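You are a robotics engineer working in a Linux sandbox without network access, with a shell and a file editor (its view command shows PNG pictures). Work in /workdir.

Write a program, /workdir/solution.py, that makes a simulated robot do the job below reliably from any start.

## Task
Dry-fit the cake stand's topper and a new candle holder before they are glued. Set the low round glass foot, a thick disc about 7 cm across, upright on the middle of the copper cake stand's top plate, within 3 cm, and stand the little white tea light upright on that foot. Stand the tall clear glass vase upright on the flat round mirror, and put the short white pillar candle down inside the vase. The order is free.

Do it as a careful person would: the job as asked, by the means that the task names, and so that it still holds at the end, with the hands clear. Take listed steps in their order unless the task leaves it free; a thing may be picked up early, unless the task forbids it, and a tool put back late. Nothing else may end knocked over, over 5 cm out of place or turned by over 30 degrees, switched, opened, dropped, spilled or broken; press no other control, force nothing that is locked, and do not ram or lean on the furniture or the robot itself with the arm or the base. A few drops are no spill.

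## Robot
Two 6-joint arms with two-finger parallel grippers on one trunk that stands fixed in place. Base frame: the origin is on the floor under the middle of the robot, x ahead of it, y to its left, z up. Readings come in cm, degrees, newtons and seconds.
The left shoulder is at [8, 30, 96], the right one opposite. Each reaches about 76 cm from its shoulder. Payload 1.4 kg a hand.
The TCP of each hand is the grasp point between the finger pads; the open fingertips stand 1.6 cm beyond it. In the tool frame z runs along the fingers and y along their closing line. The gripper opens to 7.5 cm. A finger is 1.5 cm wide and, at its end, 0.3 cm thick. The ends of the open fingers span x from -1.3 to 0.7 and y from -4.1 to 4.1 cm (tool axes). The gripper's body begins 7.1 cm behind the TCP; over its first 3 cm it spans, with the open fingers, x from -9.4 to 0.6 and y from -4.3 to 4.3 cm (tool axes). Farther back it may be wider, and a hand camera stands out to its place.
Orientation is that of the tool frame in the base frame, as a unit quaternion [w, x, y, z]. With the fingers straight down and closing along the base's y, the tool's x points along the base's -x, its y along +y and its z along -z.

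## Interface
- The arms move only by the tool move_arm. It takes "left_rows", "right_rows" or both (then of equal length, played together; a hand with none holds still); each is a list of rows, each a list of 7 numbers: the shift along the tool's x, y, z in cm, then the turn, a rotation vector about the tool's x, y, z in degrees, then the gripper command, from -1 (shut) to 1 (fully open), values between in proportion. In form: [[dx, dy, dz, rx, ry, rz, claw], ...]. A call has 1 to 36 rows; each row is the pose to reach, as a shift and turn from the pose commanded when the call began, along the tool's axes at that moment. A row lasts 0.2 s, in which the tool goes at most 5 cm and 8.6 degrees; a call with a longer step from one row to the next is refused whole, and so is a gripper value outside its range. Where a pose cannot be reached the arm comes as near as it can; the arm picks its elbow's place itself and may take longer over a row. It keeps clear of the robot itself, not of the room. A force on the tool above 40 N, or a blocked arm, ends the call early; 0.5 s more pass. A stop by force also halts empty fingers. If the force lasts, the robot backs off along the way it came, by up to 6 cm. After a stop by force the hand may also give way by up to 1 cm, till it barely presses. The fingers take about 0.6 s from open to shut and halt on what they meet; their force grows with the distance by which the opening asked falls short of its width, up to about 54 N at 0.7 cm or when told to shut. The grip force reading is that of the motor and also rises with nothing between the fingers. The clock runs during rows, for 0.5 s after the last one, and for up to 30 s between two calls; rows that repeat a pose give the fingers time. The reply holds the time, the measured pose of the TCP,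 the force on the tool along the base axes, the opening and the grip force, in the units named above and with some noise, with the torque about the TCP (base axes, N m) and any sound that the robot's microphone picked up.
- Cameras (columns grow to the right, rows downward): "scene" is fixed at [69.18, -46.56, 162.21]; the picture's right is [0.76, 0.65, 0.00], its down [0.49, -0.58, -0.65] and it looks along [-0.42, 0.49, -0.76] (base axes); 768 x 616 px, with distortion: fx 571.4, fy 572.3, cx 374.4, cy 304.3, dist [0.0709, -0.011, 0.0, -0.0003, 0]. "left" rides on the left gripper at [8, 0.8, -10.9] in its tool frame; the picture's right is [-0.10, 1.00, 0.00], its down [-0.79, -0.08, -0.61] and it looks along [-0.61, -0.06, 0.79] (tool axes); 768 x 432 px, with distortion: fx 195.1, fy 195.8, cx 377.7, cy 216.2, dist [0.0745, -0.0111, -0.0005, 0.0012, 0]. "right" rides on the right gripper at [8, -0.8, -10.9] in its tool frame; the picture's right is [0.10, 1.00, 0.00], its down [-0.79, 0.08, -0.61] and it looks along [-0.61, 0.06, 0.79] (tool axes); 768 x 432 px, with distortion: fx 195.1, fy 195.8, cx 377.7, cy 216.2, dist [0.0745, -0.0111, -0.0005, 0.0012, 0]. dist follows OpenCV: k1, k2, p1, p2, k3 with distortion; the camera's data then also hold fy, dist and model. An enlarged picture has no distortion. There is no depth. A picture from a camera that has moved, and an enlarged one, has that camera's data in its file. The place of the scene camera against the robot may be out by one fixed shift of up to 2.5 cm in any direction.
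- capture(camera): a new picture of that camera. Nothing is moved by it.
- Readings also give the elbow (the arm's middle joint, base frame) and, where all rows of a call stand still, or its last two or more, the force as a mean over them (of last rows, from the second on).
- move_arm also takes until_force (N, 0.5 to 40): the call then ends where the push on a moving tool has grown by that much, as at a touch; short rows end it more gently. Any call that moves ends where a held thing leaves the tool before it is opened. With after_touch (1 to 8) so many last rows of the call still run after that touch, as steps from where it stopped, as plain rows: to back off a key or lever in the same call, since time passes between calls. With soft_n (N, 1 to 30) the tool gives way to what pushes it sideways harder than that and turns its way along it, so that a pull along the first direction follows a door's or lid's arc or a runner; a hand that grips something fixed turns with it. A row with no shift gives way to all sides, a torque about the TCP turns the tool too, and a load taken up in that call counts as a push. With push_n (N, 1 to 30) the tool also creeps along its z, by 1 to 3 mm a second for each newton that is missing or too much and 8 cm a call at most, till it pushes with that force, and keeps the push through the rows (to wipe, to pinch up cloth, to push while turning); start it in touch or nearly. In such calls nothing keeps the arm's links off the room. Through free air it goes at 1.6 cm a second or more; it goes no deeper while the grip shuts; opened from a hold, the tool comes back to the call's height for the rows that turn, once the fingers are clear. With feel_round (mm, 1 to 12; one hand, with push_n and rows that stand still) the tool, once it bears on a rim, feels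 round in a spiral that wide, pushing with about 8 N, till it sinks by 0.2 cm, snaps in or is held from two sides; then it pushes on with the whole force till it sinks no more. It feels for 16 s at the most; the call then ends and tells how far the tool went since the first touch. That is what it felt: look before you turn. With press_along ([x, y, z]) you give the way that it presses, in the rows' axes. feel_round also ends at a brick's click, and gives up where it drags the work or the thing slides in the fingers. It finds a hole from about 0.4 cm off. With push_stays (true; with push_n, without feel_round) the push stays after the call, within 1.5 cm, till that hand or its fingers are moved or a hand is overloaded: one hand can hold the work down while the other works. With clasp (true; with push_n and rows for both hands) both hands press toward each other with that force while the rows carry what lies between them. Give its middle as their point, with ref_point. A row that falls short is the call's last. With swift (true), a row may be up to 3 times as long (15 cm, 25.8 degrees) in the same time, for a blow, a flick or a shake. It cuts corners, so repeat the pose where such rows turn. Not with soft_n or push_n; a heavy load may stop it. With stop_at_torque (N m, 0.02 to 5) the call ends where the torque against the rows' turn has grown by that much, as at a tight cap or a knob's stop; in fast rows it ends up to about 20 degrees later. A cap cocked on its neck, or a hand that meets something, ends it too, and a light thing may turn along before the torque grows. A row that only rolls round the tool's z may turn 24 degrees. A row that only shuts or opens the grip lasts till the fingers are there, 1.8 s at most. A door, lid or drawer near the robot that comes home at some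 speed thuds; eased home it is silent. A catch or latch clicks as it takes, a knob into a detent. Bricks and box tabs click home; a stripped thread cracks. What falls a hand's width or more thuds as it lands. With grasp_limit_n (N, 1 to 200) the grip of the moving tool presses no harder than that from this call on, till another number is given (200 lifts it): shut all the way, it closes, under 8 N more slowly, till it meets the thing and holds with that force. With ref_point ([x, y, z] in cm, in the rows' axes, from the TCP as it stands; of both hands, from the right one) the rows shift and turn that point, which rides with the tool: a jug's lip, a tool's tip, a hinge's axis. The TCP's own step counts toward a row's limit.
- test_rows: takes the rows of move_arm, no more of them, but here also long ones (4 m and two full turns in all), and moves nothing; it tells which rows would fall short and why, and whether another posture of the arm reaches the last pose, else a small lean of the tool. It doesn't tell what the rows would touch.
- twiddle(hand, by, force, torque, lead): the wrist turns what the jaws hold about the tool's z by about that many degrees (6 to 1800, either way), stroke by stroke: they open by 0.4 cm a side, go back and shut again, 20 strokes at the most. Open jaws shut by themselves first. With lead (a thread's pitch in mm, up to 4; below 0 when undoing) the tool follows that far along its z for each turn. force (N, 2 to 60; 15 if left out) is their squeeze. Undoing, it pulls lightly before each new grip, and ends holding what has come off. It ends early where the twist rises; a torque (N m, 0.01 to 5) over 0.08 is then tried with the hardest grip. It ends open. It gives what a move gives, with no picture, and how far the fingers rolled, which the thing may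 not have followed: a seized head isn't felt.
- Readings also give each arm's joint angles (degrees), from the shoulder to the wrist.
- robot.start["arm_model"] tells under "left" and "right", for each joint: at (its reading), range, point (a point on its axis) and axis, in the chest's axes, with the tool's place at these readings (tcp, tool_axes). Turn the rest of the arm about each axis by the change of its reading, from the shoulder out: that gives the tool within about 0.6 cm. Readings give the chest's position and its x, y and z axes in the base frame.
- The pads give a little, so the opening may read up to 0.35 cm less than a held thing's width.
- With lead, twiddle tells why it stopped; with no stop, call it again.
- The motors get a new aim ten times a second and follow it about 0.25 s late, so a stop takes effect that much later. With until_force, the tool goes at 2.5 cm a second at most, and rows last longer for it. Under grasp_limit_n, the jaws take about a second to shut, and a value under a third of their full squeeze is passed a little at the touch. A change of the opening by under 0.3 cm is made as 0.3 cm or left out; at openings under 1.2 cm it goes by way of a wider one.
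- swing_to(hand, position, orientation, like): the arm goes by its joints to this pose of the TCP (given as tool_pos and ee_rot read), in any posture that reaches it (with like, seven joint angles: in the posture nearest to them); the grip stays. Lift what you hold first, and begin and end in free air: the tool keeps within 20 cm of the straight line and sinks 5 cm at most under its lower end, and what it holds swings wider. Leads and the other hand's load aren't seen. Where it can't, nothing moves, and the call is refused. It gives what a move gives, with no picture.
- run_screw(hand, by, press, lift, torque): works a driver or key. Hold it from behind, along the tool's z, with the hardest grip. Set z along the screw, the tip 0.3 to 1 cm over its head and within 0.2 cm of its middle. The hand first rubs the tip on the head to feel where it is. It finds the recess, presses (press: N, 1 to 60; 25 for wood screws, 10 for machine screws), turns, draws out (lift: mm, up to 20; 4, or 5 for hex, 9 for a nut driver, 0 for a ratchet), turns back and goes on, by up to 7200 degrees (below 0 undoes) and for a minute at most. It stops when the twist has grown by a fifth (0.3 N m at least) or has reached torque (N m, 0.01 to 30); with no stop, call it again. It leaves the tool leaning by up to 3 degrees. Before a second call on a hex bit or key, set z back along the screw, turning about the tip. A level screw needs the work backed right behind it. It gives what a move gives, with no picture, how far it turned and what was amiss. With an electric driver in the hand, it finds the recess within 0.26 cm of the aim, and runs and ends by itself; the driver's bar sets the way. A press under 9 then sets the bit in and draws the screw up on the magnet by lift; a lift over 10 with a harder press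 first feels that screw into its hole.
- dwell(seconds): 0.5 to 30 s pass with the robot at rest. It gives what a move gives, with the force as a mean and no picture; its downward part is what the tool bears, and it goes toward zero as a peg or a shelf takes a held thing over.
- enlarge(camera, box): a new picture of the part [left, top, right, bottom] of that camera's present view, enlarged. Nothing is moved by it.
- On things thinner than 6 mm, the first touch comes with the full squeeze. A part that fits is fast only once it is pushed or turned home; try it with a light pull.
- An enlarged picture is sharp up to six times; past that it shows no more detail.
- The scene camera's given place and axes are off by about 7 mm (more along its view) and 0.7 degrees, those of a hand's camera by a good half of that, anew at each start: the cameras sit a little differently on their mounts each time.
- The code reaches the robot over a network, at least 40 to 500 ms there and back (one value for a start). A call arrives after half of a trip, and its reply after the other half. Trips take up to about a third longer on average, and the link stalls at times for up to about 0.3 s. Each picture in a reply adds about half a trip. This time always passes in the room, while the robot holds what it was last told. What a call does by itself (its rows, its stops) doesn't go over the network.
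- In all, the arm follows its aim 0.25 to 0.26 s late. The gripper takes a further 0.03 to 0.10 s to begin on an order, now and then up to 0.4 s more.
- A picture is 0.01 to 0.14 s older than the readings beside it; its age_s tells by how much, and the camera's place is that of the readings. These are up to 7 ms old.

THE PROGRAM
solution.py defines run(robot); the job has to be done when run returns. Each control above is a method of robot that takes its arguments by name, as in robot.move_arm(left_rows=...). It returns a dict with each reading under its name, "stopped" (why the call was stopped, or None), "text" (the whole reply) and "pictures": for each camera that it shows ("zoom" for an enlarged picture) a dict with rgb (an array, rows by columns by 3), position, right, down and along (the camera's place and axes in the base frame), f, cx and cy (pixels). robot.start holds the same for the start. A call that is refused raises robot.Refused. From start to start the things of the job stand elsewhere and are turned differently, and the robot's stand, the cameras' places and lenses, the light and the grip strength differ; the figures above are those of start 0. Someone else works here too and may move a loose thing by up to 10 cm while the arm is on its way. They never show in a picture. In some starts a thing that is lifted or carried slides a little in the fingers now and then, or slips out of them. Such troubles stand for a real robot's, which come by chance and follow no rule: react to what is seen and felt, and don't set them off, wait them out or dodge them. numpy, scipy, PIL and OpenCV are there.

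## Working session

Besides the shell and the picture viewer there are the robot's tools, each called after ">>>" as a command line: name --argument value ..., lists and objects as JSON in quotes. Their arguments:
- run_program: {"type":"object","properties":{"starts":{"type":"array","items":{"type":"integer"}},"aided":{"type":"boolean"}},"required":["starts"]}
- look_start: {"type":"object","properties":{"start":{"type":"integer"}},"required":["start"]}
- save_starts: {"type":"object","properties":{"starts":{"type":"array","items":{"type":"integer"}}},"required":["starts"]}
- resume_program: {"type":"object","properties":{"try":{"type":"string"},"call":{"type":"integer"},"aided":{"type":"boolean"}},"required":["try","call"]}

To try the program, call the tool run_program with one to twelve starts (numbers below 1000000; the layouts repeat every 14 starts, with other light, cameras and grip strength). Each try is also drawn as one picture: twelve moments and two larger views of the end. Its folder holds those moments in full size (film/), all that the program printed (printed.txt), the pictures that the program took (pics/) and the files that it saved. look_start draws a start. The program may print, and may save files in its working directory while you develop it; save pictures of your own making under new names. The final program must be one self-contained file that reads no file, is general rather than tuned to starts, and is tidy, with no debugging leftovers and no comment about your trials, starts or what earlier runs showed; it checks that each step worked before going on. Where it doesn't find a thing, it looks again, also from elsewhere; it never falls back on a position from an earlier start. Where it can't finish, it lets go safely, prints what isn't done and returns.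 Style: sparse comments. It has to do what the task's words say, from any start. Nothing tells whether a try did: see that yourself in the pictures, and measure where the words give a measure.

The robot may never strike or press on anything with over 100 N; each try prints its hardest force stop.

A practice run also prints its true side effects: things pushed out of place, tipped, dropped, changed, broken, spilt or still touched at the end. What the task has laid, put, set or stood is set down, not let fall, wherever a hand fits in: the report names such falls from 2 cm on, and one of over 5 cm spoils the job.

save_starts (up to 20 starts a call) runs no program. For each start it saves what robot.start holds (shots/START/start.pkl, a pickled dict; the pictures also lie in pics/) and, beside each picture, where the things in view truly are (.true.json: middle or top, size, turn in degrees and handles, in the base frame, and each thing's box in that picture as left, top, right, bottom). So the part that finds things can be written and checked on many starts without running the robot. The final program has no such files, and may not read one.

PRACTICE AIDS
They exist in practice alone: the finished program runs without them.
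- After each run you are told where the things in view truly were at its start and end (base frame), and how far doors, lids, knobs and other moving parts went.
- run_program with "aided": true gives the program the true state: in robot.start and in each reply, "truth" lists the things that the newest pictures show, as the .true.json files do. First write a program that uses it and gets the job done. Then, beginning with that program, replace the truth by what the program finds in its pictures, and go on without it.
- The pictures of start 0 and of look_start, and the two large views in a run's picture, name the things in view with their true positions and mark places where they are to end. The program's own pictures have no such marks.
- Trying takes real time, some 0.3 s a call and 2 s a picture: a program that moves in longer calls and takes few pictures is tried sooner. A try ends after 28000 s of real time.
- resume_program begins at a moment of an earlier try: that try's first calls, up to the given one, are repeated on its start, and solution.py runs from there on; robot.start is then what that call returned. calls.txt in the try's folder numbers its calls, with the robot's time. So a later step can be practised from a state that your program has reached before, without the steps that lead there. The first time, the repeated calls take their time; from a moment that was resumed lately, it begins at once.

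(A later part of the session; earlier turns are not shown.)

```bash
cd /workdir; for r in 030_start7 031_start7 032_start7 033_start7 034_start7 042_start2 043_start2 044_start2 045_start2 046_start2 048_start114 048_start118 049_start114 049_start118 050_start112 050_start117 051_start112 051_start117 052_start117 053_start117; do echo "== $r $(wc -l < runs/$r/printed.txt) $(grep -o 'FORCES=([^)]*)' runs/$r/solution.py)"; head -c 1100 runs/$r/printed.txt | cut -c1-170; echo; done
```

```text
== 030_start7 10 
156.9 [63.09, 18.62, 77.72] 7.06 12.1 [([63.5, 19.1, 77.2], 0)] 
159.4 [62.45, 18.77, 79.24] 7.06 13.1 [([62.9, 19.3, 78.6], 2)] 
161.2 [63.11, 18.54, 80.76] 7.06 11.7 [([63.5, 19.1, 80.1], 0)] 
167.9 [44.61, 27.38, 103.73] 6.86 10.4 [([45.3, 27.5, 102.6], 6)] 
170.5 6.86 [([45.3, 27.5, 102.6], 6)]
173.0 6.86 [([45.3, 27.6, 102.6], 6)]
175.6 6.86 [([45.3, 27.6, 102.6], 6)]
178.1 6.86 [([45.3, 27.6, 102.6], 6)]
180.7 6.86 [([45.3, 27.6, 102.6], 6)]
183.2 6.86 [([45.2, 27.6, 102.5], 7)]

== 031_start7 6 
156.8 [63.11, 18.6, 77.71] 7.03 27.2 [([63.6, 19.1, 77.2], 0)] 
159.1 [62.58, 18.75, 79.43] 7.03 26.8 [([63.0, 19.3, 78.7], 2)] 
160.9 [62.94, 18.65, 80.51] 7.03 27.0 [([63.4, 19.2, 79.8], 1)] 
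167.6 [44.63, 27.43, 103.71] 7.03 26.7 [([45.3, 27.4, 103.0], 1)] 
170.2 7.03 [([45.3, 27.4, 103.0], 1)]
172.7 7.03 [([45.2, 27.4, 103.0], 1)]

== 032_start7 6 
157.5 [63.07, 18.58, 77.71] 7.08 6.8 [([63.5, 19.1, 77.2], 0)] 
159.8 [62.59, 18.69, 79.38] 7.08 6.6 [([63.0, 19.2, 78.7], 2)] 
161.6 [63.17, 18.48, 80.9] 7.08 6.8 [([63.6, 19.0, 80.2], 0)] 
168.3 [44.63, 27.35, 103.67] 7.08 6.5 [([45.2, 27.3, 103.0], 1)] 
170.9 7.08 [([45.2, 27.3, 103.0], 1)]
173.5 7.08 [([45.2, 27.3, 103.0], 1)]

== 033_start7 6 
156.9 [63.08, 18.6, 77.71] 7.06 12.1 [([63.5, 19.1, 77.2], 0)] 
159.4 [62.66, 18.85, 79.49] 7.06 13.1 [([63.1, 19.2, 78.8], 2)] 
161.2 [63.04, 18.58, 80.61] 7.06 11.7 [([63.5, 19.1, 79.9], 0)] 
168.1 [44.63, 27.41, 103.71] 7.06 12.0 [([45.2, 27.4, 103.0], 1)] 
170.7 7.06 [([45.2, 27.4, 103.0], 1)]
173.2 7.06 [([45.2, 27.4, 103.0], 1)]

== 034_start7 24 FORCES=(30,10)
0 F30 w7.03 7.03/0.2/3 7.03/0.2/2 7.03/0.2/3 7.03/0.2/2 7.03/0.2/3 
1 F10 w0.0 0.0/0.2/0 0.0/1.6/0 0.0/0.5/0 0.0/1.7/0 0.0/0.6/0 
2 F30 w4.94 1.5/-0.4/0 0.0/0.5/0 0.0/0.1/0 0.0/1.1/0 0.0/0.8/0 
3 F10 w0.0 0.0/0.8/0 0.0/1.8/0 0.0/0.9/0 0.0/1.8/0 0.0/0.9/0 
4 F30 w0.0 0.0/0.3/0 0.0/2.0/0 0.0/0.3/0 0.0/1.6/0 0.0/0.9/0 
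5 F10 w0.0 0.0/0.6/0 0.0/1.3/0 0.0/0.8/0 0.0/1.5/0 0.0/0.9/0 
6 F30 w0.0 0.0/0.7/0 0.0/0.9/0 0.0/0.6/0 0.0/2.0/0 0.0/0.7/0 
7 F10 w0.0 0.0/0.5/0 0.0/1.5/0 0.0/0.7/0 0.0/1.8/0 0.0/0.9/0 
8 F30 w0.0 0.0/1.1/0 0.0/3.3/0 0.0/2.8/0 0.0/3.8/0 0.0/2.7/0 
9 F10 w0.0 0.0/0.4/0 0.0/2.0/0 0.0/0.9/0 0.0/1.2/0 0.0/1.0/0 
10 F30 w0.0 0.0/0.3/0 0.0/2.0/0 0.0/1.2/0 0.0/1.9/0 0.0/1.1/0 
11 F10 w0.0 0.0/0.6/0 0.0/1.6/0 0.0/0.7/0 0.0/1.7/0 0.0/1.1/0 
12 F30 w0.0 0.0/0.0/0 0.0/1.9/0 0.0/0.7/0 0.0/2.1/0 0.0/0.9/0 
13 F10 w0.0 0.0/0.5/0 0.0/1.9/0 0.0/0.5/0 0.0/1.8/0 0.0/1.3/0 
14 F30 w0.0 0.0/0.5/0 0.0/1.2/0 0.0/1.0/0 0.0/2.0/0 0.0/0.7/0 
15 F10 w0.0 0.0/0.2/0 0.0/1.5/0 0.0/1.2/0 0.0/1.6/0 0.0/1.1/0 
16 F30 w0.0 0.0/0.5/0 0.0/1.4/0 0.0/1.0/0 0.0/1.3/0 0.0/1.0/0 
17 F10 w0.0 0.0/0.4/0 0.0/1.8/0

== 042_start2 11 
Traceback (most recent call last):
  File "solution.py", line 1412, in run
    pose=job.reach_for(move)
  File "solution.py", line 1113, in reach_for
    arm.grip = grip
    ^^^^^^^^
AttributeError: 'NoneType' object has no attribute 'grip' and no __dict__ for setting new attributes

== 043_start2 22 
pitch 25.0 z0 77.57619991565873 [53.96, 6.61, 77.62]
0 7.1
0.43 6.87 6.4 [54.8   6.5  75.98] 0
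0.99 6.57 6.7 [54.6   6.6  76.08] 0
0.79 6.61 6.6 [54.6   6.7  75.98] 0
Traceback (most recent call last):
  File "solution.py", line 1419, in run
    g=above(base,h); arm.glide(g); arm.settle(g,0.08,4); arm.set_fingers(0,8)
                                                         ~~~~~~~~~~~~~~~^^^^^
  File "solution.py", line 1357, in new
    pre=getattr(after,'pre',lambda *a,**k:None)(*a,**k); r=old(*a,**k); after(r,pre,*a,**k); return r
                                                           ~~~^^^^^^^^
  File "solution.py", line 479, in set_fingers
    self.send(np.array([self.aim] * 2), grasp_limit_n=force)
    ~~~~~~~~~^^^^^^^^^^^^^^^^^^^^^^^^^^^^^^^^^^^^^^^^^^^^^^^
  File "solution.py", line 475, in send
    raise Trouble(f"the {self.hand} arm was stopped")
<run_path

== 044_start2 24 
time: 162.2
left_tool_pos: [54.36, 6.42, 79.89]
left_ee_rot: [0.199, -0.247, 0.946, 0.072]
left_wrist_force: [9.3, -6.4, 0.9]
left_mean force: [2.24, -1.36, 1.34]
left_ft_torque: [-0.11, -0.03, 0.03]
left_grip_width: 4.1
left_grip_force: 20.6
left_joint angles: [28.9, 66.7, 0.0, 42.5, 59.5, 111.7, 56.0]
left_elbow: [28.99, 17.31, 106.5]
right_tool_pos: [22.5, -49.87, 107.05]
right_ee_rot: [0.158, 
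2.81 [54.37, 6.29, 80.43] 0.0 10.8 [([55.1, 6.4, 77.2], 0)] 
2.92 [54.3, 6.31, 80.54] 0.0 11.8 [([55.1, 6.4, 77.2], 0)] 
3.15 [54.32, 6.33, 80.77] 0.0 0.0 [([55.1, 6.4, 77.2], 0)] 
3.19 [54.28, 6.34, 80.81] 0.0 0.0 [([55.1, 6.4, 77.2], 0)] 
3.50 [54.26, 6.33, 81.12] 0.0 23.8 [([55.1, 6.4, 77.2], 0)] 
3.77 [54.26, 6.31, 81.39] 0.0 0.2 [([55.1, 6.4, 77.2], 0)] 
4.01 [54.31, 6.22, 81.63] 0.0 0.0 [([55.1, 6.4, 77.2], 0)] 
3.99 [54.18, 6.36, 81.61] 0.0 11.8 [([55.1, 6.4, 77.2], 0)] 
3.96 [54.14, 6.4, 81.58] 0.01 0.3 [([55.1, 6.4, 77.2], 0)] 
4.26 [54.24, 6.32, 81.88] 0.0 0.1 [([55.1, 6.4, 77.2], 0)] 
5.20 [54.43, 6.18, 82.82] 0.0 0.0 [([55.1, 6.4, 77.2], 0)] 
4.79 [54.23, 6.36, 82.41] 0.0 0.1 [(

== 045_start2 46 FORCES=(5,15,200)
inf
0 F5 w0.0 f13.9 TROUBLE no grip None (array([60.3 , 14.2 , 75.98]), 0) T2
1 F15 TROUBLE the fingers did not get to the glass foot None (array([60.3 , 14.2 , 75.98]), 0) T2
2 F200 TROUBLE the right arm was stopped None (array([60.3 , 14.2 , 75.98]), 0)
3 F5 w0.0 f0.1 TROUBLE no grip None (array([60.3 , 14.2 , 75.98]), 0) T2
4 F15 TROUBLE the fingers did not get to the glass foot None (array([60.3 , 14.2 , 75.98]), 0)
5 F200 w0.0 f40.4 TROUBLE no grip None (array([60.3 , 14.2 , 75.98]), 0) T2
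6 F5 TROUBLE the right arm was stopped None (array([60.3 , 14.2 , 75.98]), 0) T2
7 F15 w0.0 f0.1 TROUBLE no grip None (array([60.3 , 14.2 , 75.98]), 0) T2
8 F200 TROUBLE the right arm was stopped None (array([60.3 , 14.2 , 75.98]), 0) T2
9 F5 TROUBLE the right arm was stopped None (array([60.3 , 14.2 , 75.98]), 0) T2
10 F15 w0.0 f0.1 TROUBLE no grip None (array([60.3 , 14.2 , 75.98]), 0)
11 F200 TROUBLE the right arm was stopped None (array([60.3 , 14.2 , 75.98]), 0) T2
12 F5 TROUBLE the right arm was stopped None (array([60.3 , 14.2 , 75.98]), 0) T2
13 F15 TROUBLE the right arm was stopped No

== 046_start2 21 FORCES=(5,15,200)
0 F5 w6.99 f5.9 6.99/0.3/1 6.99/0.1/1 6.99/0.2/0 TROUBLE the left arm was stopped stopped in row 8 ( (array([51.4,  1.9, 77.5]), 4)
1 F15 w6.86 f15.1 6.86/0.2/5 TROUBLE the left arm was stopped stopped in row 6 ( (array([51.8, -0.9, 77.5]), 5)
2 F200 w6.99 f56.1 6.9/0.3/8 6.89/0.4/8 6.89/0.5/8 6.89/0.4/8 6.89/0.5/8
3 F5 w6.94 f3.2 TROUBLE the left arm was stopped stopped in row 6 ( (array([58.2,  4.6, 77.2]), 0)
4 F15 w6.64 f14.7 TROUBLE the left arm was stopped stopped in row 7 ( (array([57.7,  4.6, 77.2]), 0)
5 F200 TROUBLE the left arm was stopped stopped in row 2 ( (array([60.8,  3.2, 77.2]), 0)
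6 F5 w7.13 f6.4 7.13/0.2/1 7.13/-0.5/3 7.13/-0.2/2 7.13/-0.4/3 7.13/-0.3/2
7 F15 w6.51 f9.5 TROUBLE the left arm was stopped stopped in row 7 ( (array([55.6,  4.8, 77.2]), 0)
8 F200 w4.07 f57.1 TROUBLE no grip None (array([56.2,  3.9, 77.3]), 1)
9 F5 w6.94 f6.3 6.96/0.1/2 6.96/0.2/3 6.94/0.3/2 6.94/0.2/3 6.94/0.4/2
10 F15 w6.69 f15.6 TROUBLE the left arm was stopped stopped in row 7 ( (array([58.3,  4.8, 77.2]), 0)
11 F200 TROUBLE the left arm was stopped stopped in row 2 ( (array([62.8, 

== 048_start114 6 
0 F15 P3.5 p20 w7.13/12.5 low 7.11 up TROUBLE the left arm cannot re  at [53.74  0.94 77.13] -> [53.8  1.7 77.2] 0
1 F35 P3.5 p20 w7.02/31.7 TROUBLE the left arm was stopp stopped in row 16 at [53.72  1.19 77.2 ] -> [53.4  1.7 77.2] 0
2 F200 P3.5 p20 w7.04/55.0 low 7.04 up TROUBLE the left arm cannot re  at [53.54  0.91 76.73] -> [53.3  1.9 77.2] 0
3 F15 P1.5 p20 w7.04/14.8 TROUBLE the left arm was stopp stopped in row 6  at [56.42  1.18 83.95] -> [57.5  3.  77.2] 0
4 F35 P1.5 p25 w7.02/34.0 low 7.02 up TROUBLE the left arm cannot re  at [55.36 -0.18 76.98] -> [55.2  0.4 77.2] 0
5 F200 P1.5 p25 w7.06/56.1 up TROUBLE the left arm cannot re  at [56.16 -0.07 79.25] -> [55.9  0.2 77.2] 0

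== 048_start118 6 
0 F15 P3.5 p-5 w6.77/14.4 TROUBLE the left arm was stopp stopped in row 9  at [53.05  4.76 79.31] -> [52.4  5.1 77.2] 0
1 F35 P3.5 p15 w7.06/33.6 TROUBLE the left arm was stopp stopped in row 10 at [53.51  1.1  83.67] -> [51.4 -0.5 77.6] 6
2 F200 P3.5 p20 w6.98/60.3 TROUBLE the left arm was stopp stopped in row 6  at [54.25 -0.32 80.12] -> [52.3 -1.2 77.5] 5
3 F15 P1.5 p20 w7.06/9.4 TROUBLE the left arm was stopp stopped in row 12 at [54.82 -0.51 83.6 ] -> [55.1 -3.2 77.4] 4
4 F35 P1.5 p30 w7.06/33.7 up TROUBLE the left arm cannot re  at [55.73 -2.97 79.1 ] -> [54.6 -3.6 77.5] 4
5 F200 P1.5 p30 w7.02/59.5 up TROUBLE the left arm cannot re  at [55.22 -3.21 78.58] -> [54.  -3.8 77.5] 4

== 049_start114 18 
0 F15 P3.5 p20 7.11/-0.1/0 U 7.11/-0.6/1 D 7.11/-0.1/0 U 7.11/-0.5/1 D 7.11/-0.1/0 U 6.92/-0.8/4 D 6.92/-0.4/4
1 F35 P3.5 p20 7.06/-0.1/1 U 6.99/-0.6/2 D 6.99/-0.1/2 U 6.99/-0.6/2 D 6.99/-0.2/2 U 6.9/-0.7/4 D 6.9/-0.3/4
2 F200 P3.5 p20 7.04/-0.1/0 U 7.04/-0.6/1 D 7.04/-0.1/1 U 6.97/-0.6/3 D 6.81/-0.5/7 U 6.81/-1.0/7 D 6.81/-0.5/7
3 F15 P1.2 p20 7.08/-0.2/0 U 7.08/-0.6/0 D 7.08/-0.1/0 U 7.08/-0.5/1 D 6.97/-0.4/3 U 6.97/-0.8/3 D 6.97/-0.3/3
4 F35 P1.2 p20 7.02/-0.2/0 U 7.02/-0.6/0 D 7.02/-0.1/0 U 7.02/-0.5/0 D 6.76/-0.6/8 U 6.76/-1.1/8 D TROUBLE the left arm was stopp stopped in row 5  at [55.47  6.97 83.9 ]
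5 F200 P1.2 p15 TROUBLE the left arm was stopp stopped in row 5  at [56.27 11.5  79.55] -> [55.5 12.2 77.2] 0
6 F15 P3.5 p20 TROUBLE the left arm was stopp stopped in row 7  at [56.07 11.94 77.67] -> [55.6 12.2 77.2] 0
7 F35 P3.5 p25 7.04/-0.1/0 go 7.04/0.3/1 U 7.04/-0.1/1 D 7.04/0.4/1 U 7.04/-0.1/1 D 7.04/0.4/1 U 7.04/-0.2/1 D 7.04/0.3/1
8 F200 P3.5 p20 TROUBLE the left arm was stopp stopped in row 1  at [55.47  5.88 79.23] -> [55.4  6.8 77.2] 0
9 F15 P1.2 p2

== 049_start118 18 
0 F15 P3.5 p-5 7.06/-0.2/0 go TROUBLE the left arm was stopp stopped in row 8  at [52.69  7.93 82.95] -> [51.8  7.6 77.2] 0
1 F35 P3.5 p15 TROUBLE the left arm was stopp stopped in row 9  at [52.38  7.65 79.1 ] -> [51.4  7.7 77.2] 0
2 F200 P3.5 p10 7.02/-0.2/0 go TROUBLE the left arm was stopp stopped in row 7  at [53.73  7.24 82.58] -> [52.   7.7 77.2] 0
3 F15 P1.2 p15 7.09/-0.1/0 go TROUBLE the left arm was stopp stopped in row 6  at [55.36  6.51 82.33] -> [53.6  6.7 77.2] 0
4 F35 P1.2 p25 TROUBLE the left arm was stopp stopped in row 9  at [53.8   6.96 78.96] -> [53.2  6.6 77.2] 0
5 F200 P1.2 p25 7.02/-0.1/0 U 7.02/-0.2/0 D 7.02/-0.1/0 U 7.02/-0.2/0 D 7.02/-0.0/0 U 7.02/-0.1/0 D 7.02/-0.0/1
6 F15 P3.5 p15 7.06/-0.2/0 U TROUBLE the left arm was stopp stopped in row 7  at [53.75  6.73 87.47] -> [53.9  6.8 77.2] 0
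7 F35 P3.5 p20 7.02/-0.2/0 U 7.02/-0.1/1 D 7.02/-0.0/0 U 7.02/-0.0/1 D 7.02/-0.2/1 U 7.02/-0.0/1 D 7.02/-0.1/1
8 F200 P3.5 p15 7.02/-0.2/1 U 7.02/-0.2/1 D 7.02/-0.2/0 U 6.98/-0.2/2 D 6.98/-0.1/3 U 6.98/-0.2/1 D 6.98/-0.1/3
9 F15 P1.2 p15 7.09/-0.1/0 U 7.09/-0.2/1 D TROUBLE 

== 050_start112 16 
solution.py:1366: RuntimeWarning: invalid value encountered in arccos
  L=np.degrees(np.arccos(-grasps[:,2,2])); costs=np.where(np.isfinite(costs),(L-lean)**2/20-costs*.3+5,np.inf)
solution.py:1372: RuntimeWarning: invalid value encountered in arccos
  s=f'{n} {m.arm.hand[0]} {"top" if grip is both[1] else "behind"} lean {np.degrees(np.arccos(-G[2,2])):.0f} roll {np.degrees(np.arcsin(G[2,1])):.0f} over {np.degrees(np.
0 l behind lean nan roll 0 over 0 y.w 0.9 along 0.0 across 0.0 the left arm has not arrived
1 l behind lean nan roll 0 over 0 y.w 1.0 along 0.0 across 0.0 the left arm has not arrived
2 l top lean nan roll 0 over 0 y.w 0.9 along 0.0 across 0.0 the left arm has not arrived
3 l behind lean nan roll 0 over 37 y.w 0.6 along 0.0 across 0.0 the left arm has not arrived
4 l behind lean nan roll 0 over 19 y.w 0.9 along 0.0 across 0.0 the left arm has not arrived
5 r top lean nan roll 0 over 0 y.w 1.0 along 0.0 across 0.0 the right arm has not arrived
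6 l behind lean nan roll 0 over 10 y.w 1.0 along 0.0 across 0.0 the

== 050_start117 17 
setup the right arm was stopped
solution.py:1366: RuntimeWarning: invalid value encountered in arccos
  L=np.degrees(np.arccos(-grasps[:,2,2])); costs=np.where(np.isfinite(costs),(L-lean)**2/20-costs*.3+5,np.inf)
solution.py:1372: RuntimeWarning: invalid value encountered in arccos
  s=f'{n} {m.arm.hand[0]} {"top" if grip is both[1] else "behind"} lean {np.degrees(np.arccos(-G[2,2])):.0f} roll {np.degrees(np.arcsin(G[2,1])):.0f} over {np.degrees(np.
0 r behind lean nan roll 0 over 37 y.w 0.6 along 0.0 across 0.0 the right arm has not arrived
1 r behind lean nan roll 0 over 0 y.w 0.6 along 0.0 across 0.0 the right arm has not arrived
2 l top lean nan roll 0 over 27 y.w 0.9 along 0.0 across 0.0 the left arm has not arrived
3 r behind lean nan roll 0 over 19 y.w 0.9 along 0.0 across 0.0 the right arm has not arrived
4 l behind lean nan roll 0 over 0 y.w 0.5 along 0.0 across 0.0 the left arm has not arrived
5 r top lean nan roll 0 over 33 y.w 0.8 along 0.0 across 0.0 the right arm has not arrived
6 r behind lean nan roll 0 ove

== 051_start112 12 
0 l behind lean 48 roll 20 over 48 y.w 0.3 along 4.4 across -0.5 
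1 l behind lean 36 roll 20 over 35 y.w 0.6 along 4.8 across 0.1 
2 r top lean 45 roll 0 over -0 y.w 0.0 along -0.2 across -0.1 the fingers did not get to the glass foot
3 r behind lean 30 roll 0 over 15 y.w 0.2 along 5.0 across -0.1 
4 r behind lean 48 roll -20 over 45 y.w 0.2 along 4.8 across 0.0 
5 l top lean 30 roll 0 over 30 y.w 0.0 along 3.8 across 0.4 
6 r behind lean 45 roll 0 over 43 y.w 0.3 along 4.5 across 0.0 
7 r behind lean 45 roll 0 over 41 y.w 0.5 along 4.8 across 0.3 
8 r top lean 45 roll 0 over -0 y.w 0.2 along 0.0 across 0.0 the fingers did not get to the glass foot
9 l behind lean 30 roll 0 over 24 y.w 0.6 along 5.2 across -0.5 
10 r behind lean 48 roll -20 over 48 y.w 0.5 along 4.7 across -0.2 
11 l top lean 30 roll 0 over 13 y.w 0.5 along 6.2 across -2.0 

== 051_start117 48 
setup the pillar candle does not go down
setup the pillar candle does not go down
0 r behind lean 48 roll 20 over 47 y.w 0.0 along 0.1 across 0.0 the glass foot is not where it was
1 r behind lean 48 roll 20 over 48 y.w 0.2 along 4.2 across 1.6 
2 r top lean 45 roll 0 over 37 y.w 0.6 along 0.1 across 0.1 the fingers did not get to the glass foot
3 r behind lean 36 roll 20 over 19 y.w 0.2 along 3.8 across 1.0 
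4 r behind lean 48 roll -20 over 41 y.w 0.3 along 4.2 across -0.3 
Traceback (most recent call last):
  File "solution.py", line 1377, in run
    try: job.carry_out(m); t=''
         ~~~~~~~~~~~~~^^^
  File "solution.py", line 1247, in carry_out
    pose = self.reach_for(move)
  File "solution.py", line 1143, in reach_for
    arm.settle(above(goal, 0.73 * grip.rise))
    ~~~~~~~~~~^^^^^^^^^^^^^^^^^^^^^^^^^^^^^^^
  File "solution.py", line 522, in settle
    self.follow(np.array([now, now + 0.9 * step]))
    ~~~~~~~~~~~^^^^^^^^^^^^^^^^^^^^^^^^^^^^^^^^^^^
  File "solution.py", line 500, in follow
    self.send(part)
    ~~~~~~~~~^^^^^^
  File "solution.py", line 479, in send
    r

== 052_start117 1 
setup the right arm was stopped

== 053_start117 23 
time: 728.5
left_tool_pos: [61.77, 3.7, 83.56]
left_ee_rot: [0.288, -0.024, 0.957, -0.034]
left_wrist_force: [0.7, -0.1, 0.3]
left_ft_torque: [0.04, -0.01, -0.02]
left_grip_width: 0.0
left_grip_force: 39.7
left_joint angles: [26.6, 72.5, 0.0, 26.3, 49.3, 101.6, 26.2]
left_elbow: [30.29, 17.8, 103.9]
right_tool_pos: [24.05, -51.17, 107.66]
right_ee_rot: [0.198, 0.383, 0.897, -0.099]
right_wrist_force: [-0.8, 0.8, -0.1]
right_ft_torque: [-0.01, 0.0, -0.01]
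right_grip_width: 0.0
right_grip_force: 39.2
right_joint angles: [-49.0, -8.9, 0.0, 91.3, 72.0, 90.3, -2.7]
right_elbow: [4.59, -28.4, 122.12]
left joints allow a turn about the tool's z of: [10.0, -90.0]
the left upper arm leant on something, up to 26 N
chest position: [-0.0, -0.0, 96.0]
chest axes: [[1.0, 0.0, 0.0], [0.0, 1.0, 0.0], [0.0, 0.0, 1.0]]
stops so far: 1
stopped in row 6 (left hand): the arm was blocked (upper arm on somethi
```

```bash
cd /workdir; for f in dev/column.py dev/force.py dev/s1.py dev/s2.py dev/s3.py; do echo "== $f"; cat $f | cut -c1-220; done; ls -la dev
```

```text
== dev/column.py
np.set_printoptions(linewidth=200, suppress=True, precision=2)
CONDS=[(F,P) for P in (3.5,1.2) for F in (15,35,200)]; CYCLES=18
def run(robot):
    job=Job(robot); job.take_stock(); room=job.room; foot=room.foot; arm=job.arms[1]; grip=GRIPS['glass foot']; grip.secure=0
    for th in (room.vase,room.candle):
        for k in range(3):
            try:
                if th in room.undone(): job.carry_out(best_move(job.arms,th))
            except Trouble as t: print('setup',t); job.take_stock()
    job.arms[0].park()
    def tru(r=None):
        r=r or robot.capture(camera='scene'); x=[x for x in r.get('truth',[]) if x['name']=='glass foot']
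        return (np.array(x[0]['centre']),x[0]['tilt']) if x else (None,None)
    def rel():
        p,t=tru(arm.reply)
        return f'{arm.read("grip_width")}' + ('' if p is None else '/%.1f/%d'%(p[2]-1.22-(arm.pose@arm.hold)[2,3],t))
    home=room.stand.place+[17,-14,0]; bad=0
    for n in range(CYCLES):
        F,P=CONDS[n%len(CONDS)]; grip.force=F; s=[f'{n} F{F} P{P}']; foot.mishaps=bad
        try:
            move=best_move([arm],foot)
            if not move.arm: print('unreachable',foot.place); break
            pose=job.reach_for(move)
            if pose is None: continue
            s.append('p%.0f'%np.degrees(-np.arcsin(move.grasp[2,0])))
            job.take(move,pose); s.append(rel())
            goals=shift(home+[0,0,3])@HEADINGS@inv(arm.hold); low=goals[stance_costs(arm,goals,6,0,[foot],foot).argmin()]
            if norm((arm.pose-low)[:3,3])>3: s.append('go'); arm.travel(low); s.append(rel())
            low=arm.pose
            arm.gaps=lambda j: np.full(np.shape(j)[:-1]+(1,),P*1.1)
            for k in range(3):
                s.append('U'); arm.glide(above(low,8)); s.append(rel())
                s.append('D'); arm.glide(low); s.append(rel())
            del arm.gaps
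            job.set_down(arm,above(low,-3)); foot.pose[2,3]=76; bad=0
        except Trouble as t:
            arm.__dict__.pop('gaps',None); bad+=1
            s.append(f'TROUBLE {str(t)[:22]} {(arm.reply["stopped"] or "")[:17]} at {(arm.pose@arm.hold)[:3,3] if arm.load else ""}'); robot.dwell(seconds=1.5)
            arm.load=None; arm.lag=np.zeros(6); arm.set_fingers(OPEN); arm.withdraw(); arm.park(); p,t=tru(); s.append(f'-> {p} {t}')
            if p is None or t>20 or p[2]>78 or bad>7: print(*s); break
            foot.pose=shift([*p[:2],76])
        print(*s)
== dev/force.py
_bm=best_move; FORCE={}
def best_move(arms,thing):
    if thing.name in('glass foot','tea light'):
        p=FORCE.setdefault(thing.name,thing.place.copy())
        if norm(thing.place-p)<2.5: return Move(np.inf,thing)
    return _bm(arms,thing)
== dev/s1.py
WORK = grid([24, 78], [-42, 42], [TABLE, TABLE + 12]).reshape(-1, 3)
def things():
    return dict(stand=Thing('cake stand',[(4.4,0,21),(10.2,9.5,11),(8.1,21,22.9)],21.6),mirror=Thing('round mirror',[(6.35,0,.3)],.3),
     foot=Thing('glass foot',[(3.6,0,1.7),(2.2,1.7,2.45)],2.45),light=Thing('tea light',[(1.9,0,1.7),(.5,1.7,3.6)]),vase=Thing('glass vase',[(4.1,0,18)],.9),candle=Thing('short pillar candle',[(2.9,0,9.4)]))
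def rise(arm):
    """Leaves the start: aside as little as needed, then straight up."""
    now = arm.pose; best = None
    heading = np.arctan2(*(now[:2, 3] - arm.base[:2])[::-1])
    for step, pitch in itertools.product(grid(np.arange(-6, 1, 1.5), np.arange(-6, 9.1, 1.5), [0]).reshape(-1, 3), np.radians([15, 22, 30])):
        aside = shift(step) @ now
        top = shift([*aside[:2, 3], 107]) @ downward(heading, pitch)
        way = untwist(inv(aside) @ top) * np.linspace(0, 1, 10)[:, None]
        path = arm.solve(np.concatenate([shift(np.linspace(0, 1, 4)[:, None] * step) @ now, aside @ shift(way[:, :3]) @ turn(way[:, 3:])]))
        if arm.slack(path[4:]).min() < 0: continue
        gaps = arm.gaps(path)
        cost = norm(step) + 5 * pitch + 3 * ((2.5 - gaps[4:]).clip(0) ** 2).max(1).sum() + 30 * (np.minimum(gaps[0], 1.5) - gaps[1:4]).clip(0).max()
        if best is None or cost < best[0]: best = cost, path, step, gaps.min(1)
    if 0: print(arm.hand, 'rise', best[0], best[2], best[3])
    arm.follow(best[1][:4], 1.5); arm.follow(best[1][4:], 2)
def scene_view(r, arms, pose):
    pic = r.capture(camera='scene')['pictures']['scene']
    cover = np.vstack([part for a in arms for part in a.bulk(a.joints)])
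    return enlarged(r, 'scene', View(pic, pose, cover), WORK, 2.4)
def run(robot):
    r = Recorder(robot)
    try:
        T = things(); room = Room(list(T.values())); arms = R, L = [Arm(r, h, room) for h in HANDS]
        for t in T.values(): t.pose = shift([*r.truth(t.name if t.name != 'cake stand' else "cake stand's top plate")[:2], TABLE])
        given = given_pose(r.start['pictures']['scene'])
        rise(R); R.park()
        L.set_fingers(0); rise(L); L.park(); L.set_fingers(OPEN)
        t0 = time.process_time()
        sv = scene_view(r, arms, given); chart = grain(sv)[0]; r.note('scene', view=(sv.rgb, sv.focal, sv.centre, sv.filled, sv.cover))
        shots = []
        for a, poses in ((R, [(5, 36, 107, 22, -30), (35, 40, 104, 22, 0), (30, 44, 105, 28, 60), (55, 44, 106, 28, 50)]), (L, [(15, 36, 108, 25, -30), (35, 38, 108, 28, 0), (50, 44, 106, 30, -60), (50, 40, 106, 28, -10)
            for k, p in enumerate(poses):
                a.travel(a.outlook(*p)); s = Shot(a); ok = s.tie(chart, (56, 10, 4), Shot.OFFSET)
                if 0: print(a.hand, p, ok, len(s.points), np.degrees(s.offset), 'lag', np.degrees(a.solve(a.outlook(*p)) - a.joints))
                if ok: shots.append(s)
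                z = enlarged(r, a.hand, s.view(), WORK, 2)
                r.note('shot', hand=a.hand, read=s.read, picture=s.picture, own=s.own_parts, rays=s.rays, points=s.points, ok=ok, view=(z.rgb, z.focal, z.centre, z.filled))
                if 1:
                    z = enlarged(r, a.hand, View(s.picture, a.given_mount), grid([-3, 3], [-6, 6], [-2.5, 3]).reshape(-1, 3), 1); r.note('tips', hand=a.hand, view=(z.rgb, z.focal, z.centre), width=a.read('grip_width'))
            a.park()
        t1 = time.process_time()
        pose = adjust(given, given, shots)
        print([len(s.points) for s in shots])
        if 0: print('scene', untwist(inv(given) @ pose) * [1, 1, 1, 57, 57, 57], 'cpu', t1 - t0, time.process_time() - t1)
        r.note('adjusted', pose=pose, offsets=[s.offset for s in shots])
        sv.pose = pose; chart = grain(sv)[0]
        S = T['stand'].place; g = grid(*[np.arange(n) for n in Room.SHAPE]) + Room.CORNER; tk = np.zeros(Room.SHAPE, bool)
        for dx, dy, rr, h in ((26.1, 7.8, 5.3, 20.6), (26.7, 16.8, 5.3, 24.6), (32.2, 1.1, 5.7, 6.8), (16.8, 19, 8, 4)):
            tk |= (np.hypot(g[..., 0] - S[0] - dx, g[..., 1] - S[1] - dy) < rr) & (g[..., 2] < 76 + h)
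        room.set_clutter(tk)
        G = dict(foot=Grip((0,0,1.3),[(0,0,2.2)],20,6.2,(6,7.4),rise=3),light=Grip((0,0,1.3),[(0,0,.8)],20,6.2,(3,4.2)),vase=Grip((-1.2,0,-1.2),[(0,3.95,17.7),(0,-3.95,17.7)],20,3.4,(.2,1),rise=5.5),candle=Grip((0,0,1.3)
                 mirror=Grip((-1.2,0,-1.2),[(0,3.95,18)],20,3.4,(.2,1),rise=3),stand=Grip((0,0,1.3),[(0,0,24)],20,6.2,(6,7.4),rise=4))
        last = None
        for n in ('vase', 'mirror', 'candle', 'foot', 'light', 'stand'):
            th, g = T[n], G[n]; best = []
            for a in arms:
                for tool, c in g.choices():
                    P = th.pose @ HEADINGS @ tool; c1 = stance_costs(a, P, g.rise, g.opening, [th]); best.append((c + c1.min(), a, P[c1.argmin()]))
            c, a, P = min(best, key=lambda b: b[0])
            if not np.isfinite(c): print(n, 'no stance'); continue
            try:
                if last not in (None, a): last.park()
                last = a; a.set_fingers(g.opening); goal = shift(Z * (g.rise + .5)) @ P; a.travel(goal); e0 = untwist(inv(a.pose) @ goal); a.settle(goal); e1 = untwist(inv(a.pose) @ goal)
            except Trouble as e: print(n, e); continue
            s = Shot(a); p0 = a.pose; ok = s.tie(chart, (12, 4), Shot.WANDER); a.offset = s.offset
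            pts = apply(th.pose, grid([-1, 1], [-1, 1], [0, 1]).reshape(-1, 3) * [th.radius + 1.5, th.radius + 1.5, th.height])
            z = enlarged(r, a.hand, s.view(), pts, 1)
            new = r.truth(th.name if n != 'stand' else "cake stand's top plate")
            print(n, a.hand[0], '%.1f' % c, ok, len(s.points), 'e %.2f %.2f' % (norm(e0[:3]), norm(e1[:3])), 'corr', a.pose[:3, 3] - p0[:3, 3], 'MOVED' if norm(new[:2] - th.place[:2]) > .5 else '')
            r.note('hover', thing=n, hand=a.hand, read=s.read, offset=s.offset, picture=s.picture, own=s.own_parts, rays=s.rays, points=s.points, ok=ok, view=(z.rgb, z.focal, z.centre, z.filled), truth=new)
            for t in T.values():
                if t.name != 'cake stand': t.pose = shift([*r.truth(t.name)[:2], TABLE])
    finally: r.save()
== dev/s2.py
def run(robot):
    r = Recorder(robot)
    try:
        a = Arm(r, 'right', Room([]))
        a.glide(a.outlook(0, 26, 104, 12), 3)
        P = a.outlook(-25, 52, 90, 30)
        q0 = a.solve(P)
        a.reply = r.swing_to(hand='right', position=P[:3, 3].tolist(), orientation=np.roll(Rotation.from_matrix(P[:3, :3]).as_quat(), 1).tolist()); a.aim = P
        seq = np.r_[np.arange(0, 12), np.arange(12, -12, -1), np.arange(-12, 1)]
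        for k in seq:
            q = q0 + np.radians(k * np.array([.1, .2, .15, .1, .1, .1])); a.send(a.tool(q[None])); r.note('step', q=q)
    finally: r.save()
== dev/s3.py
def run(robot):
    import pickle
    np.set_printoptions(suppress=True,precision=2)
    r=robot.start; h='right'
    def R(): return Rotation.from_quat(np.roll(r[h+'_ee_rot'],-1)).as_matrix()
    def mv(d,n):
        nonlocal r
        loc=R().T@np.array(d,float)
        r=robot.move_arm(right_rows=[[*(loc*(k+1)/n),0,0,0,-1] for k in range(n)]+[[*loc,0,0,0,-1]]*2)
        print(d,r[h+'_tool_pos'],r[h+'_wrist_force'],r['stopped'],[(x['centre'],x.get('tilt')) for x in r.get('truth',[]) if x['name']=='glass foot'])
    w=np.array([-.5,-.866,0])
    for k in range(5):
        mv([0,0,-0.7],3); mv((w*(1.5 if k==0 else 1)).tolist(),4)
    for k in range(3): mv((w*2).tolist(),5)
total 76
drwxr-xr-x  2 agent agent 4096 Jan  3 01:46 .
drwxr-xr-x 15 agent agent 4096 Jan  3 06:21 ..
-rw-r--r--  1 agent agent 2431 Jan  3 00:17 column.py
-rw-r--r--  1 agent agent 2240 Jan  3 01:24 drags.py
-rw-r--r--  1 agent agent 1819 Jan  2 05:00 endure.py
-rw-r--r--  1 agent agent 1933 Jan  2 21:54 endure2.py
-rw-r--r--  1 agent agent 1921 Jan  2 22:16 endure3.py
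-rw-r--r--  1 agent agent  246 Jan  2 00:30 force.py
-rw-r--r--  1 agent agent   76 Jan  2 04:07 jam.py
-rw-r--r--  1 agent agent  889 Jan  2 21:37 prof.py
-rw-r--r--  1 agent agent 1038 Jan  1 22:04 raw.py
-rw-r--r--  1 agent agent  784 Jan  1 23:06 rec.py
-rw-r--r--  1 agent agent 6202 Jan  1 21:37 s1.py
-rw-r--r--  1 agent agent  598 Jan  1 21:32 s2.py
-rw-r--r--  1 agent agent  682 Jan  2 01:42 s3.py
-rw-r--r--  1 agent agent 4504 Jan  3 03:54 trace.py
-rw-r--r--  1 agent agent  338 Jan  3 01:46 vc.py
```

```bash
cd /workdir; cp solution.py final_061.py; cat reach.py | cut -c1-220; cat > solution.py <<'E'
def run(robot):
    print(robot.start['text'][:1500])
    print([x for x in robot.start.get('truth',[]) if x['name'] in ('glass foot','ribbon spool')])
E
grep -E "TROUBLE" runs/041_start2/trace.txt runs/047_start117/trace.txt runs/047_start118/trace.txt runs/047_start114/trace.txt | cut -c1-250 | head -30
```

```text
import sys; sys.path.insert(0,'src')
from dev import *
m=pickle.load(open('shots/0/start.pkl','rb'))['arm_model']['right']
# zero-config geometry
q=[0,0,0,90,90,90,0]
p,R,pts,axs=fk(m,q); print(p,R.round(3),pts.round(2),axs.round(3),sep='\n')
for spin in (0,90):
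  print('spin',spin,'min pitch; rows z, cols radius')
  print('    ',*['%4d'%r for r in range(24,76,4)])
  for z in (77,84,90,94,98,101,104,107,110,115):
    row=[]
    for r in range(24,76,4):
        best=-1
        for pitch in range(0,91,5):
            R=ori(0,pitch)@rv([0,0,spin])
            q,e=ik(m,np.array([6+r,-30,z]),R,[0,40,0,60,50,90,spin*0.9],margin=2)
            if e<0.1: best=pitch;break
        row.append(best)
    print('%4d'%z,*['%4d'%x for x in row])
runs/041_start2/trace.txt:[97] TROUBLE the fingers did not get to the glass foot | None 125.6 ('glass foot', [60.2, 6.1, 77.2], 0)
runs/041_start2/trace.txt:[223] TROUBLE the left arm was stopped | stopped in row 20 (left hand): the held thing left the tool; the commanded pose is now the measured one 283.7
runs/041_start2/trace.txt:[373] TROUBLE not seen: glass foot | None None
runs/041_start2/trace.txt:[492] TROUBLE not seen: glass foot | None None
runs/041_start2/trace.txt:[610] TROUBLE not seen: glass foot | None None
runs/041_start2/trace.txt:[728] TROUBLE not seen: glass foot | None None
runs/041_start2/trace.txt:[846] TROUBLE not seen: glass foot | None None
runs/041_start2/trace.txt:[964] TROUBLE not seen: glass foot | None None
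runs/041_start2/trace.txt:[1082] TROUBLE not seen: glass foot | None None
runs/041_start2/trace.txt:[1200] TROUBLE not seen: glass foot | None None
runs/041_start2/trace.txt:[1318] TROUBLE not seen: glass foot | None None
runs/041_start2/trace.txt:[1436] TROUBLE not seen: glass foot | None None
runs/047_start117/trace.txt:[100] TROUBLE the left arm was stopped | stopped in row 12 (left hand): the held thing left the tool; the commanded pose is now the measured one 130.6
runs/047_start117/trace.txt:[255] TROUBLE the glass foot is not seen where it was pushed | None None
runs/047_start117/trace.txt:[337] TROUBLE the glass foot is not seen where it was pushed | None None
runs/047_start117/trace.txt:[417] TROUBLE the glass foot is not seen where it was pushed | None None
runs/047_start117/trace.txt:[498] TROUBLE the glass foot is not seen where it was pushed | None None
runs/047_start117/trace.txt:[583] TROUBLE the glass foot is not seen where it was pushed | None None
runs/047_start117/trace.txt:[680] TROUBLE no hand has room to get at the pillar candle | None None
runs/047_start118/trace.txt:[112] TROUBLE the left arm was stopped | stopped in row 9 (left hand): the held thing left the tool; the commanded pose is now the measured one 124.7
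runs/047_start118/trace.txt:[194] TROUBLE the left arm was stopped | stopped in row 8 (left hand): the held thing left the tool; the commanded pose is now the measured one 218.7
runs/047_start118/trace.txt:[273] TROUBLE the left arm was stopped | stopped in row 7 (left hand): the held thing left the tool; the commanded pose is now the measured one 309.1
runs/047_start114/trace.txt:[113] TROUBLE the left arm was stopped | stopped in row 5 (left hand): the held thing left the tool; the commanded pose is now the measured one 130.9
```

>>> resume_program --try "061_start131" --call 101 --aided true

```text
start 131: the program ran to its end; ended at 140 s after 0 calls; force stops 0; side effects: vase foot tipped; ribbon spool was pushed out of place; vase foot was dropped, not set down; glass foot was let fall 19 cm into its place; picture: runs/062_start131/film.png
truly, at the start (base frame, cm): glass foot middle [58.6, 10.4, 77.2], turned 44.0 degrees; cake stand's top plate top [41.9, 16.8, 97.6], turned -45.0 degrees; tea light middle [34.9, -7.8, 77.8], turned -156.0 degrees; glass foot's top top [58.6, 10.4, 78.5], turned 44.0 degrees; glass vase middle [59.4, -23.5, 85.0], turned 35.0 degrees; round mirror top [46.0, -10.6, 76.3], turned -45.0 degrees; short pillar candle middle [61.8, 0.3, 80.7], turned 42.0 degrees; cake stand middle [41.9, 16.6, 87.5], turned -45.0 degrees; loaded glue stick middle [50.2, 32.2, 77.6], slid to 0.0 (shut 0.0, open 9.6); round mirror middle [46.0, -10.6, 76.1], turned -45.0 degrees; glue gun switch middle [53.8, 33.8, 79.0], slid to 0.6 (shut 0.0, open 0.6); glue gun middle [58.7, 35.7, 77.3], turned -9.0 degrees; glue gun trigger middle [56.8, 35.2, 77.3], turned to -0.0 degrees (shut 0.0, open 17.0); bead trim middle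 [45.4, 3.5, 77.2]; wire stand middle [62.9, 32.2, 77.4], turned to -0.0 degrees (shut 0.0, open 75.0); short candle holder middle [68.0, 24.4, 85.8], turned -25.0 degrees
truly, at the end (base frame, cm): glass foot middle [74.2, 18.2, 77.3], turned -154.0 degrees; tea light middle [34.9, -7.8, 77.8], turned -156.0 degrees; glass foot's top top [74.2, 18.1, 76.1], turned -154.0 degrees; glass vase middle [59.4, -23.5, 85.0], turned 35.0 degrees; round mirror top [46.0, -10.6, 76.3], turned -45.0 degrees; short pillar candle middle [61.8, 0.3, 80.7], turned 42.0 degrees; cake stand middle [41.9, 16.6, 87.5], turned -45.0 degrees; short candle holder middle [68.0, 24.4, 85.8], turned -25.0 degrees; bead trim middle [45.4, 3.5, 77.2]; tall candle holder middle [68.6, 33.4, 87.8], turned -5.0 degrees; gem middle [70.2, -2.4, 76.7], turned -123.0 degrees; gem middle [73.6, 0.9, 76.7], turned -122.0 degrees; glue gun switch middle [53.8, 33.8, 79.0], slid to 0.6 (shut 0.0, open 0.6); loaded glue stick middle [50.2, 32.2, 77.6], slid to 0.0 (shut 0.0, open 9.6); glue gun middle [58.7, 35.7, 77.3], turned -9.0 degrees; glue gun trigger middle [56.8, 35.2, 77.3], turned to -0.0 degrees (shut 0.0, open 17.0)
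truly, parts that move: loaded glue stick slides from 0 (shut) to 96 (open) mm: 0 at the start, 0 to 0 on the way, 0 at the end; glue gun switch slides from 0 (shut) to 6 (open) mm: 6 at the start, 6 to 6 on the way, 6 at the end; glue gun trigger turns from 0 (shut) to 17 (open) degrees: -0 at the start, -0 to -0 on the way, -0 at the end; wire stand turns from 0 (shut) to 75 (open) degrees: -0 at the start, -0 to -0 on the way, -0 at the end
time: 140.3
left_tool_pos: [56.77, 11.29, 101.86]
left_ee_rot: [0.308, -0.237, 0.921, -0.04]
left_wrist_force: [-0.6, 0.1, 0.1]
left_ft_torque: [-0.04, -0.03, 0.04]
left_grip_width: 0.0
left_grip_force: 39.3
left_joint angles: [22.0, 42.7, 0.0, 41.3, 63.5, 106.6, 46.0]
left_elbow: [24.39, 22.5, 115.39]
right_tool_pos: [24.19, -50.84, 107.99]
right_ee_rot: [0.199, 0.384, 0.897, -0.094]
right_wrist_force: [0.3, 0.7, -0.4]
right_ft_torque: [-0.01, 0.01, -0.05]
right_grip_width: 7.49
right_grip_force: 0.1
right_joint angles: [-48.6, -8.8, 0.0, 90.4, 73.0, 89.9, -2.3]
right_elbow: [4.7, -28.49, 122.1]
left joints allow a turn about the tool's z of: [170.0, -70.0]
chest position: [0.0, 0.01, 96.01]
chest axes: [[1.0, 0.0, 0.0], [0.0, 1.0, 0.0], [0.0, 0.0, 1.0]]
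heard: thud
stopped in row 15 (left hand): the held thing left the tool; the commanded pose is now the measured one
[{'name': 'glass foot', 'centre': [73.8, 17.8, 77.4], 'size': [7.2, 7.2, 2.4], 'yaw': -136.0, 'tilt': 175, 'foot_top_z': [75.8, 79.0]}]
```

```bash
cd /workdir; cp final_061.py solution.py; for r in 049_start114 049_start118; do sed -E 's/TROUBLE the left arm was stopp stopped in/OUT/' runs/$r/printed.txt | cut -c1-200; echo; done; sed -E 's/TROUBLE the left arm was stopped stopped in/OUT/' runs/046_start2/printed.txt | cut -c1-140 | tail -12
```

```text
0 F15 P3.5 p20 7.11/-0.1/0 U 7.11/-0.6/1 D 7.11/-0.1/0 U 7.11/-0.5/1 D 7.11/-0.1/0 U 6.92/-0.8/4 D 6.92/-0.4/4
1 F35 P3.5 p20 7.06/-0.1/1 U 6.99/-0.6/2 D 6.99/-0.1/2 U 6.99/-0.6/2 D 6.99/-0.2/2 U 6.9/-0.7/4 D 6.9/-0.3/4
2 F200 P3.5 p20 7.04/-0.1/0 U 7.04/-0.6/1 D 7.04/-0.1/1 U 6.97/-0.6/3 D 6.81/-0.5/7 U 6.81/-1.0/7 D 6.81/-0.5/7
3 F15 P1.2 p20 7.08/-0.2/0 U 7.08/-0.6/0 D 7.08/-0.1/0 U 7.08/-0.5/1 D 6.97/-0.4/3 U 6.97/-0.8/3 D 6.97/-0.3/3
4 F35 P1.2 p20 7.02/-0.2/0 U 7.02/-0.6/0 D 7.02/-0.1/0 U 7.02/-0.5/0 D 6.76/-0.6/8 U 6.76/-1.1/8 D OUT row 5  at [55.47  6.97 83.9 ] -> [55.1 12.1 77.2] 0
5 F200 P1.2 p15 OUT row 5  at [56.27 11.5  79.55] -> [55.5 12.2 77.2] 0
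6 F15 P3.5 p20 OUT row 7  at [56.07 11.94 77.67] -> [55.6 12.2 77.2] 0
7 F35 P3.5 p25 7.04/-0.1/0 go 7.04/0.3/1 U 7.04/-0.1/1 D 7.04/0.4/1 U 7.04/-0.1/1 D 7.04/0.4/1 U 7.04/-0.2/1 D 7.04/0.3/1
8 F200 P3.5 p20 OUT row 1  at [55.47  5.88 79.23] -> [55.4  6.8 77.2] 0
9 F15 P1.2 p20 7.11/-0.4/1 U 7.11/-0.4/4 D 7.11/-0.3/2 U 7.11/-0.5/3 D 7.11/-0.3/2 U 7.11/-0.6/3 D 7.11/-0.3/2
10 F35 P1.2 p25 7.06/-0.1/0 U 7.06/-0.5/1 D 7.06/-0.0/1 U 7.06/-0.5/1 D 7.06/-0.1/1 U 7.06/-0.5/1 D 7.06/-0.1/1
11 F200 P1.2 p20 6.95/-0.4/4 U 6.95/-0.5/5 D 6.95/-0.3/3 U 6.81/-0.8/9 D 6.81/-0.5/7 U 6.81/-0.8/9 D 6.81/-0.5/8
12 F15 P3.5 p20 7.06/-0.2/0 U 7.06/-0.6/3 D 6.97/-0.4/3 U 6.97/-0.7/4 D 6.97/-0.3/3 U 6.9/-0.9/5 D 6.9/-0.5/5
13 F35 P3.5 p25 7.04/-0.1/1 U 7.04/-0.5/0 D 7.04/-0.1/0 U 7.04/-0.6/0 D 7.04/-0.0/0 U 7.04/-0.5/0 D 7.04/-0.1/0
14 F200 P3.5 p20 OUT row 7  at [56.01  6.96 78.12] -> [54.9  7.4 77.2] 0
15 F15 P1.2 p20 7.08/-0.2/0 U 7.08/-0.5/3 D 7.08/-0.2/1 U 7.08/-0.5/3 D 7.08/-0.1/1 U 7.08/-0.5/4 D 7.08/-0.2/0
16 F35 P1.2 p20 7.04/-0.1/0 U 6.97/-0.7/2 D 6.97/-0.2/2 U 6.97/-0.7/2 D 6.97/-0.2/2 U 6.97/-0.7/2 D 6.97/-0.2/2
17 F200 P1.2 p20 6.51/-1.0/0 U 6.51/-1.3/2 D 6.51/-0.9/2 U 6.51/-1.4/2 D 6.51/-1.0/1 U 6.51/-1.4/1 D 6.49/-0.9/2

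0 F15 P3.5 p-5 7.06/-0.2/0 go OUT row 8  at [52.69  7.93 82.95] -> [51.8  7.6 77.2] 0
1 F35 P3.5 p15 OUT row 9  at [52.38  7.65 79.1 ] -> [51.4  7.7 77.2] 0
2 F200 P3.5 p10 7.02/-0.2/0 go OUT row 7  at [53.73  7.24 82.58] -> [52.   7.7 77.2] 0
3 F15 P1.2 p15 7.09/-0.1/0 go OUT row 6  at [55.36  6.51 82.33] -> [53.6  6.7 77.2] 0
4 F35 P1.2 p25 OUT row 9  at [53.8   6.96 78.96] -> [53.2  6.6 77.2] 0
5 F200 P1.2 p25 7.02/-0.1/0 U 7.02/-0.2/0 D 7.02/-0.1/0 U 7.02/-0.2/0 D 7.02/-0.0/0 U 7.02/-0.1/0 D 7.02/-0.0/1
6 F15 P3.5 p15 7.06/-0.2/0 U OUT row 7  at [53.75  6.73 87.47] -> [53.9  6.8 77.2] 0
7 F35 P3.5 p20 7.02/-0.2/0 U 7.02/-0.1/1 D 7.02/-0.0/0 U 7.02/-0.0/1 D 7.02/-0.2/1 U 7.02/-0.0/1 D 7.02/-0.1/1
8 F200 P3.5 p15 7.02/-0.2/1 U 7.02/-0.2/1 D 7.02/-0.2/0 U 6.98/-0.2/2 D 6.98/-0.1/3 U 6.98/-0.2/1 D 6.98/-0.1/3
9 F15 P1.2 p15 7.09/-0.1/0 U 7.09/-0.2/1 D OUT row 8  at [53.36  7.31 83.52] -> [56.9  1.7 77.2] 0
10 F35 P1.2 p25 7.06/-0.2/1 go 7.06/-0.1/1 U 7.06/0.1/1 D 7.06/0.0/1 U 7.06/-0.1/1 D 7.06/0.0/1 U 7.06/0.1/1 D 7.06/-0.0/1
11 F200 P1.2 p25 6.98/-0.2/0 U 6.98/-0.0/1 D 6.98/-0.1/1 U 6.98/-0.1/1 D 6.98/-0.1/1 U 6.98/-0.1/1 D 6.98/-0.1/1
12 F15 P3.5 p25 7.06/-0.1/0 U 7.06/-0.1/1 D 7.06/0.0/1 U 7.06/-0.1/1 D 7.06/0.0/2 U 6.95/-0.2/3 D 6.95/-0.2/3
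13 F35 P3.5 p25 7.02/-0.1/0 U 7.02/-0.1/0 D 7.02/-0.1/1 U 7.02/-0.2/1 D 7.02/-0.0/1 U 7.02/-0.1/0 D 7.02/-0.1/1
14 F200 P3.5 p20 7.02/-0.2/1 U 7.02/-0.2/2 D 7.02/-0.1/0 U 7.02/-0.2/3 D 7.02/-0.1/0 U 7.02/-0.2/2 D 7.02/-0.0/0
15 F15 P1.2 p20 6.95/-0.4/4 U 6.91/-0.4/3 D 6.91/-0.4/3 U 6.91/-0.4/3 D 6.91/-0.4/4 U 6.91/-0.4/3 D 6.91/-0.4/4
16 F35 P1.2 p20 7.02/-0.1/1 U 7.02/-0.1/0 D 7.02/-0.0/0 U 7.02/-0.0/0 D 7.02/-0.0/0 U 7.02/-0.0/0 D 7.02/0.1/0
17 F200 P1.2 p20 6.91/-0.1/0 U 6.48/-0.7/2 D 6.48/-0.7/2 U 6.48/-0.8/2 D 6.48/-0.7/1 U 6.48/-0.7/1 D 6.48/-0.7/1

9 F5 w6.94 f6.3 6.96/0.1/2 6.96/0.2/3 6.94/0.3/2 6.94/0.2/3 6.94/0.4/2
10 F15 w6.69 f15.6 OUT row 7 ( (array([58.3,  4.8, 77.2]), 0)
11 F200 OUT row 2 ( (array([62.8,  3.1, 77.2]), 0)
12 F5 w0.0 f0.0 TROUBLE no grip None (array([61.8,  3. , 77.2]), 0)
13 F15 w6.8 f11.7 OUT row 8 ( (array([61.1,  3.5, 79. ]), 2)
14 F200 OUT row 6 ( (array([61. ,  3.5, 77.2]), 0)
15 F5 w7.07 f5.8 7.07/0.1/1 7.07/-0.5/3 7.07/-0.3/3 7.07/-0.5/3 7.07/-0.4/3
16 F15 w4.13 f13.2 TROUBLE no grip None (array([57.7,  4.3, 77.2]), 0)
17 F200 w0.0 f39.7 TROUBLE no grip None (array([61.4,  2.8, 77.2]), 0)
18 F5 OUT row 1 ( (array([60.9,  2.7, 77.2]), 0)
19 F15 w0.07 f0.1 TROUBLE no grip None (array([59.5,  2.6, 77.2]), 0)
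lost [59.5  2.7 77.2] 0
```

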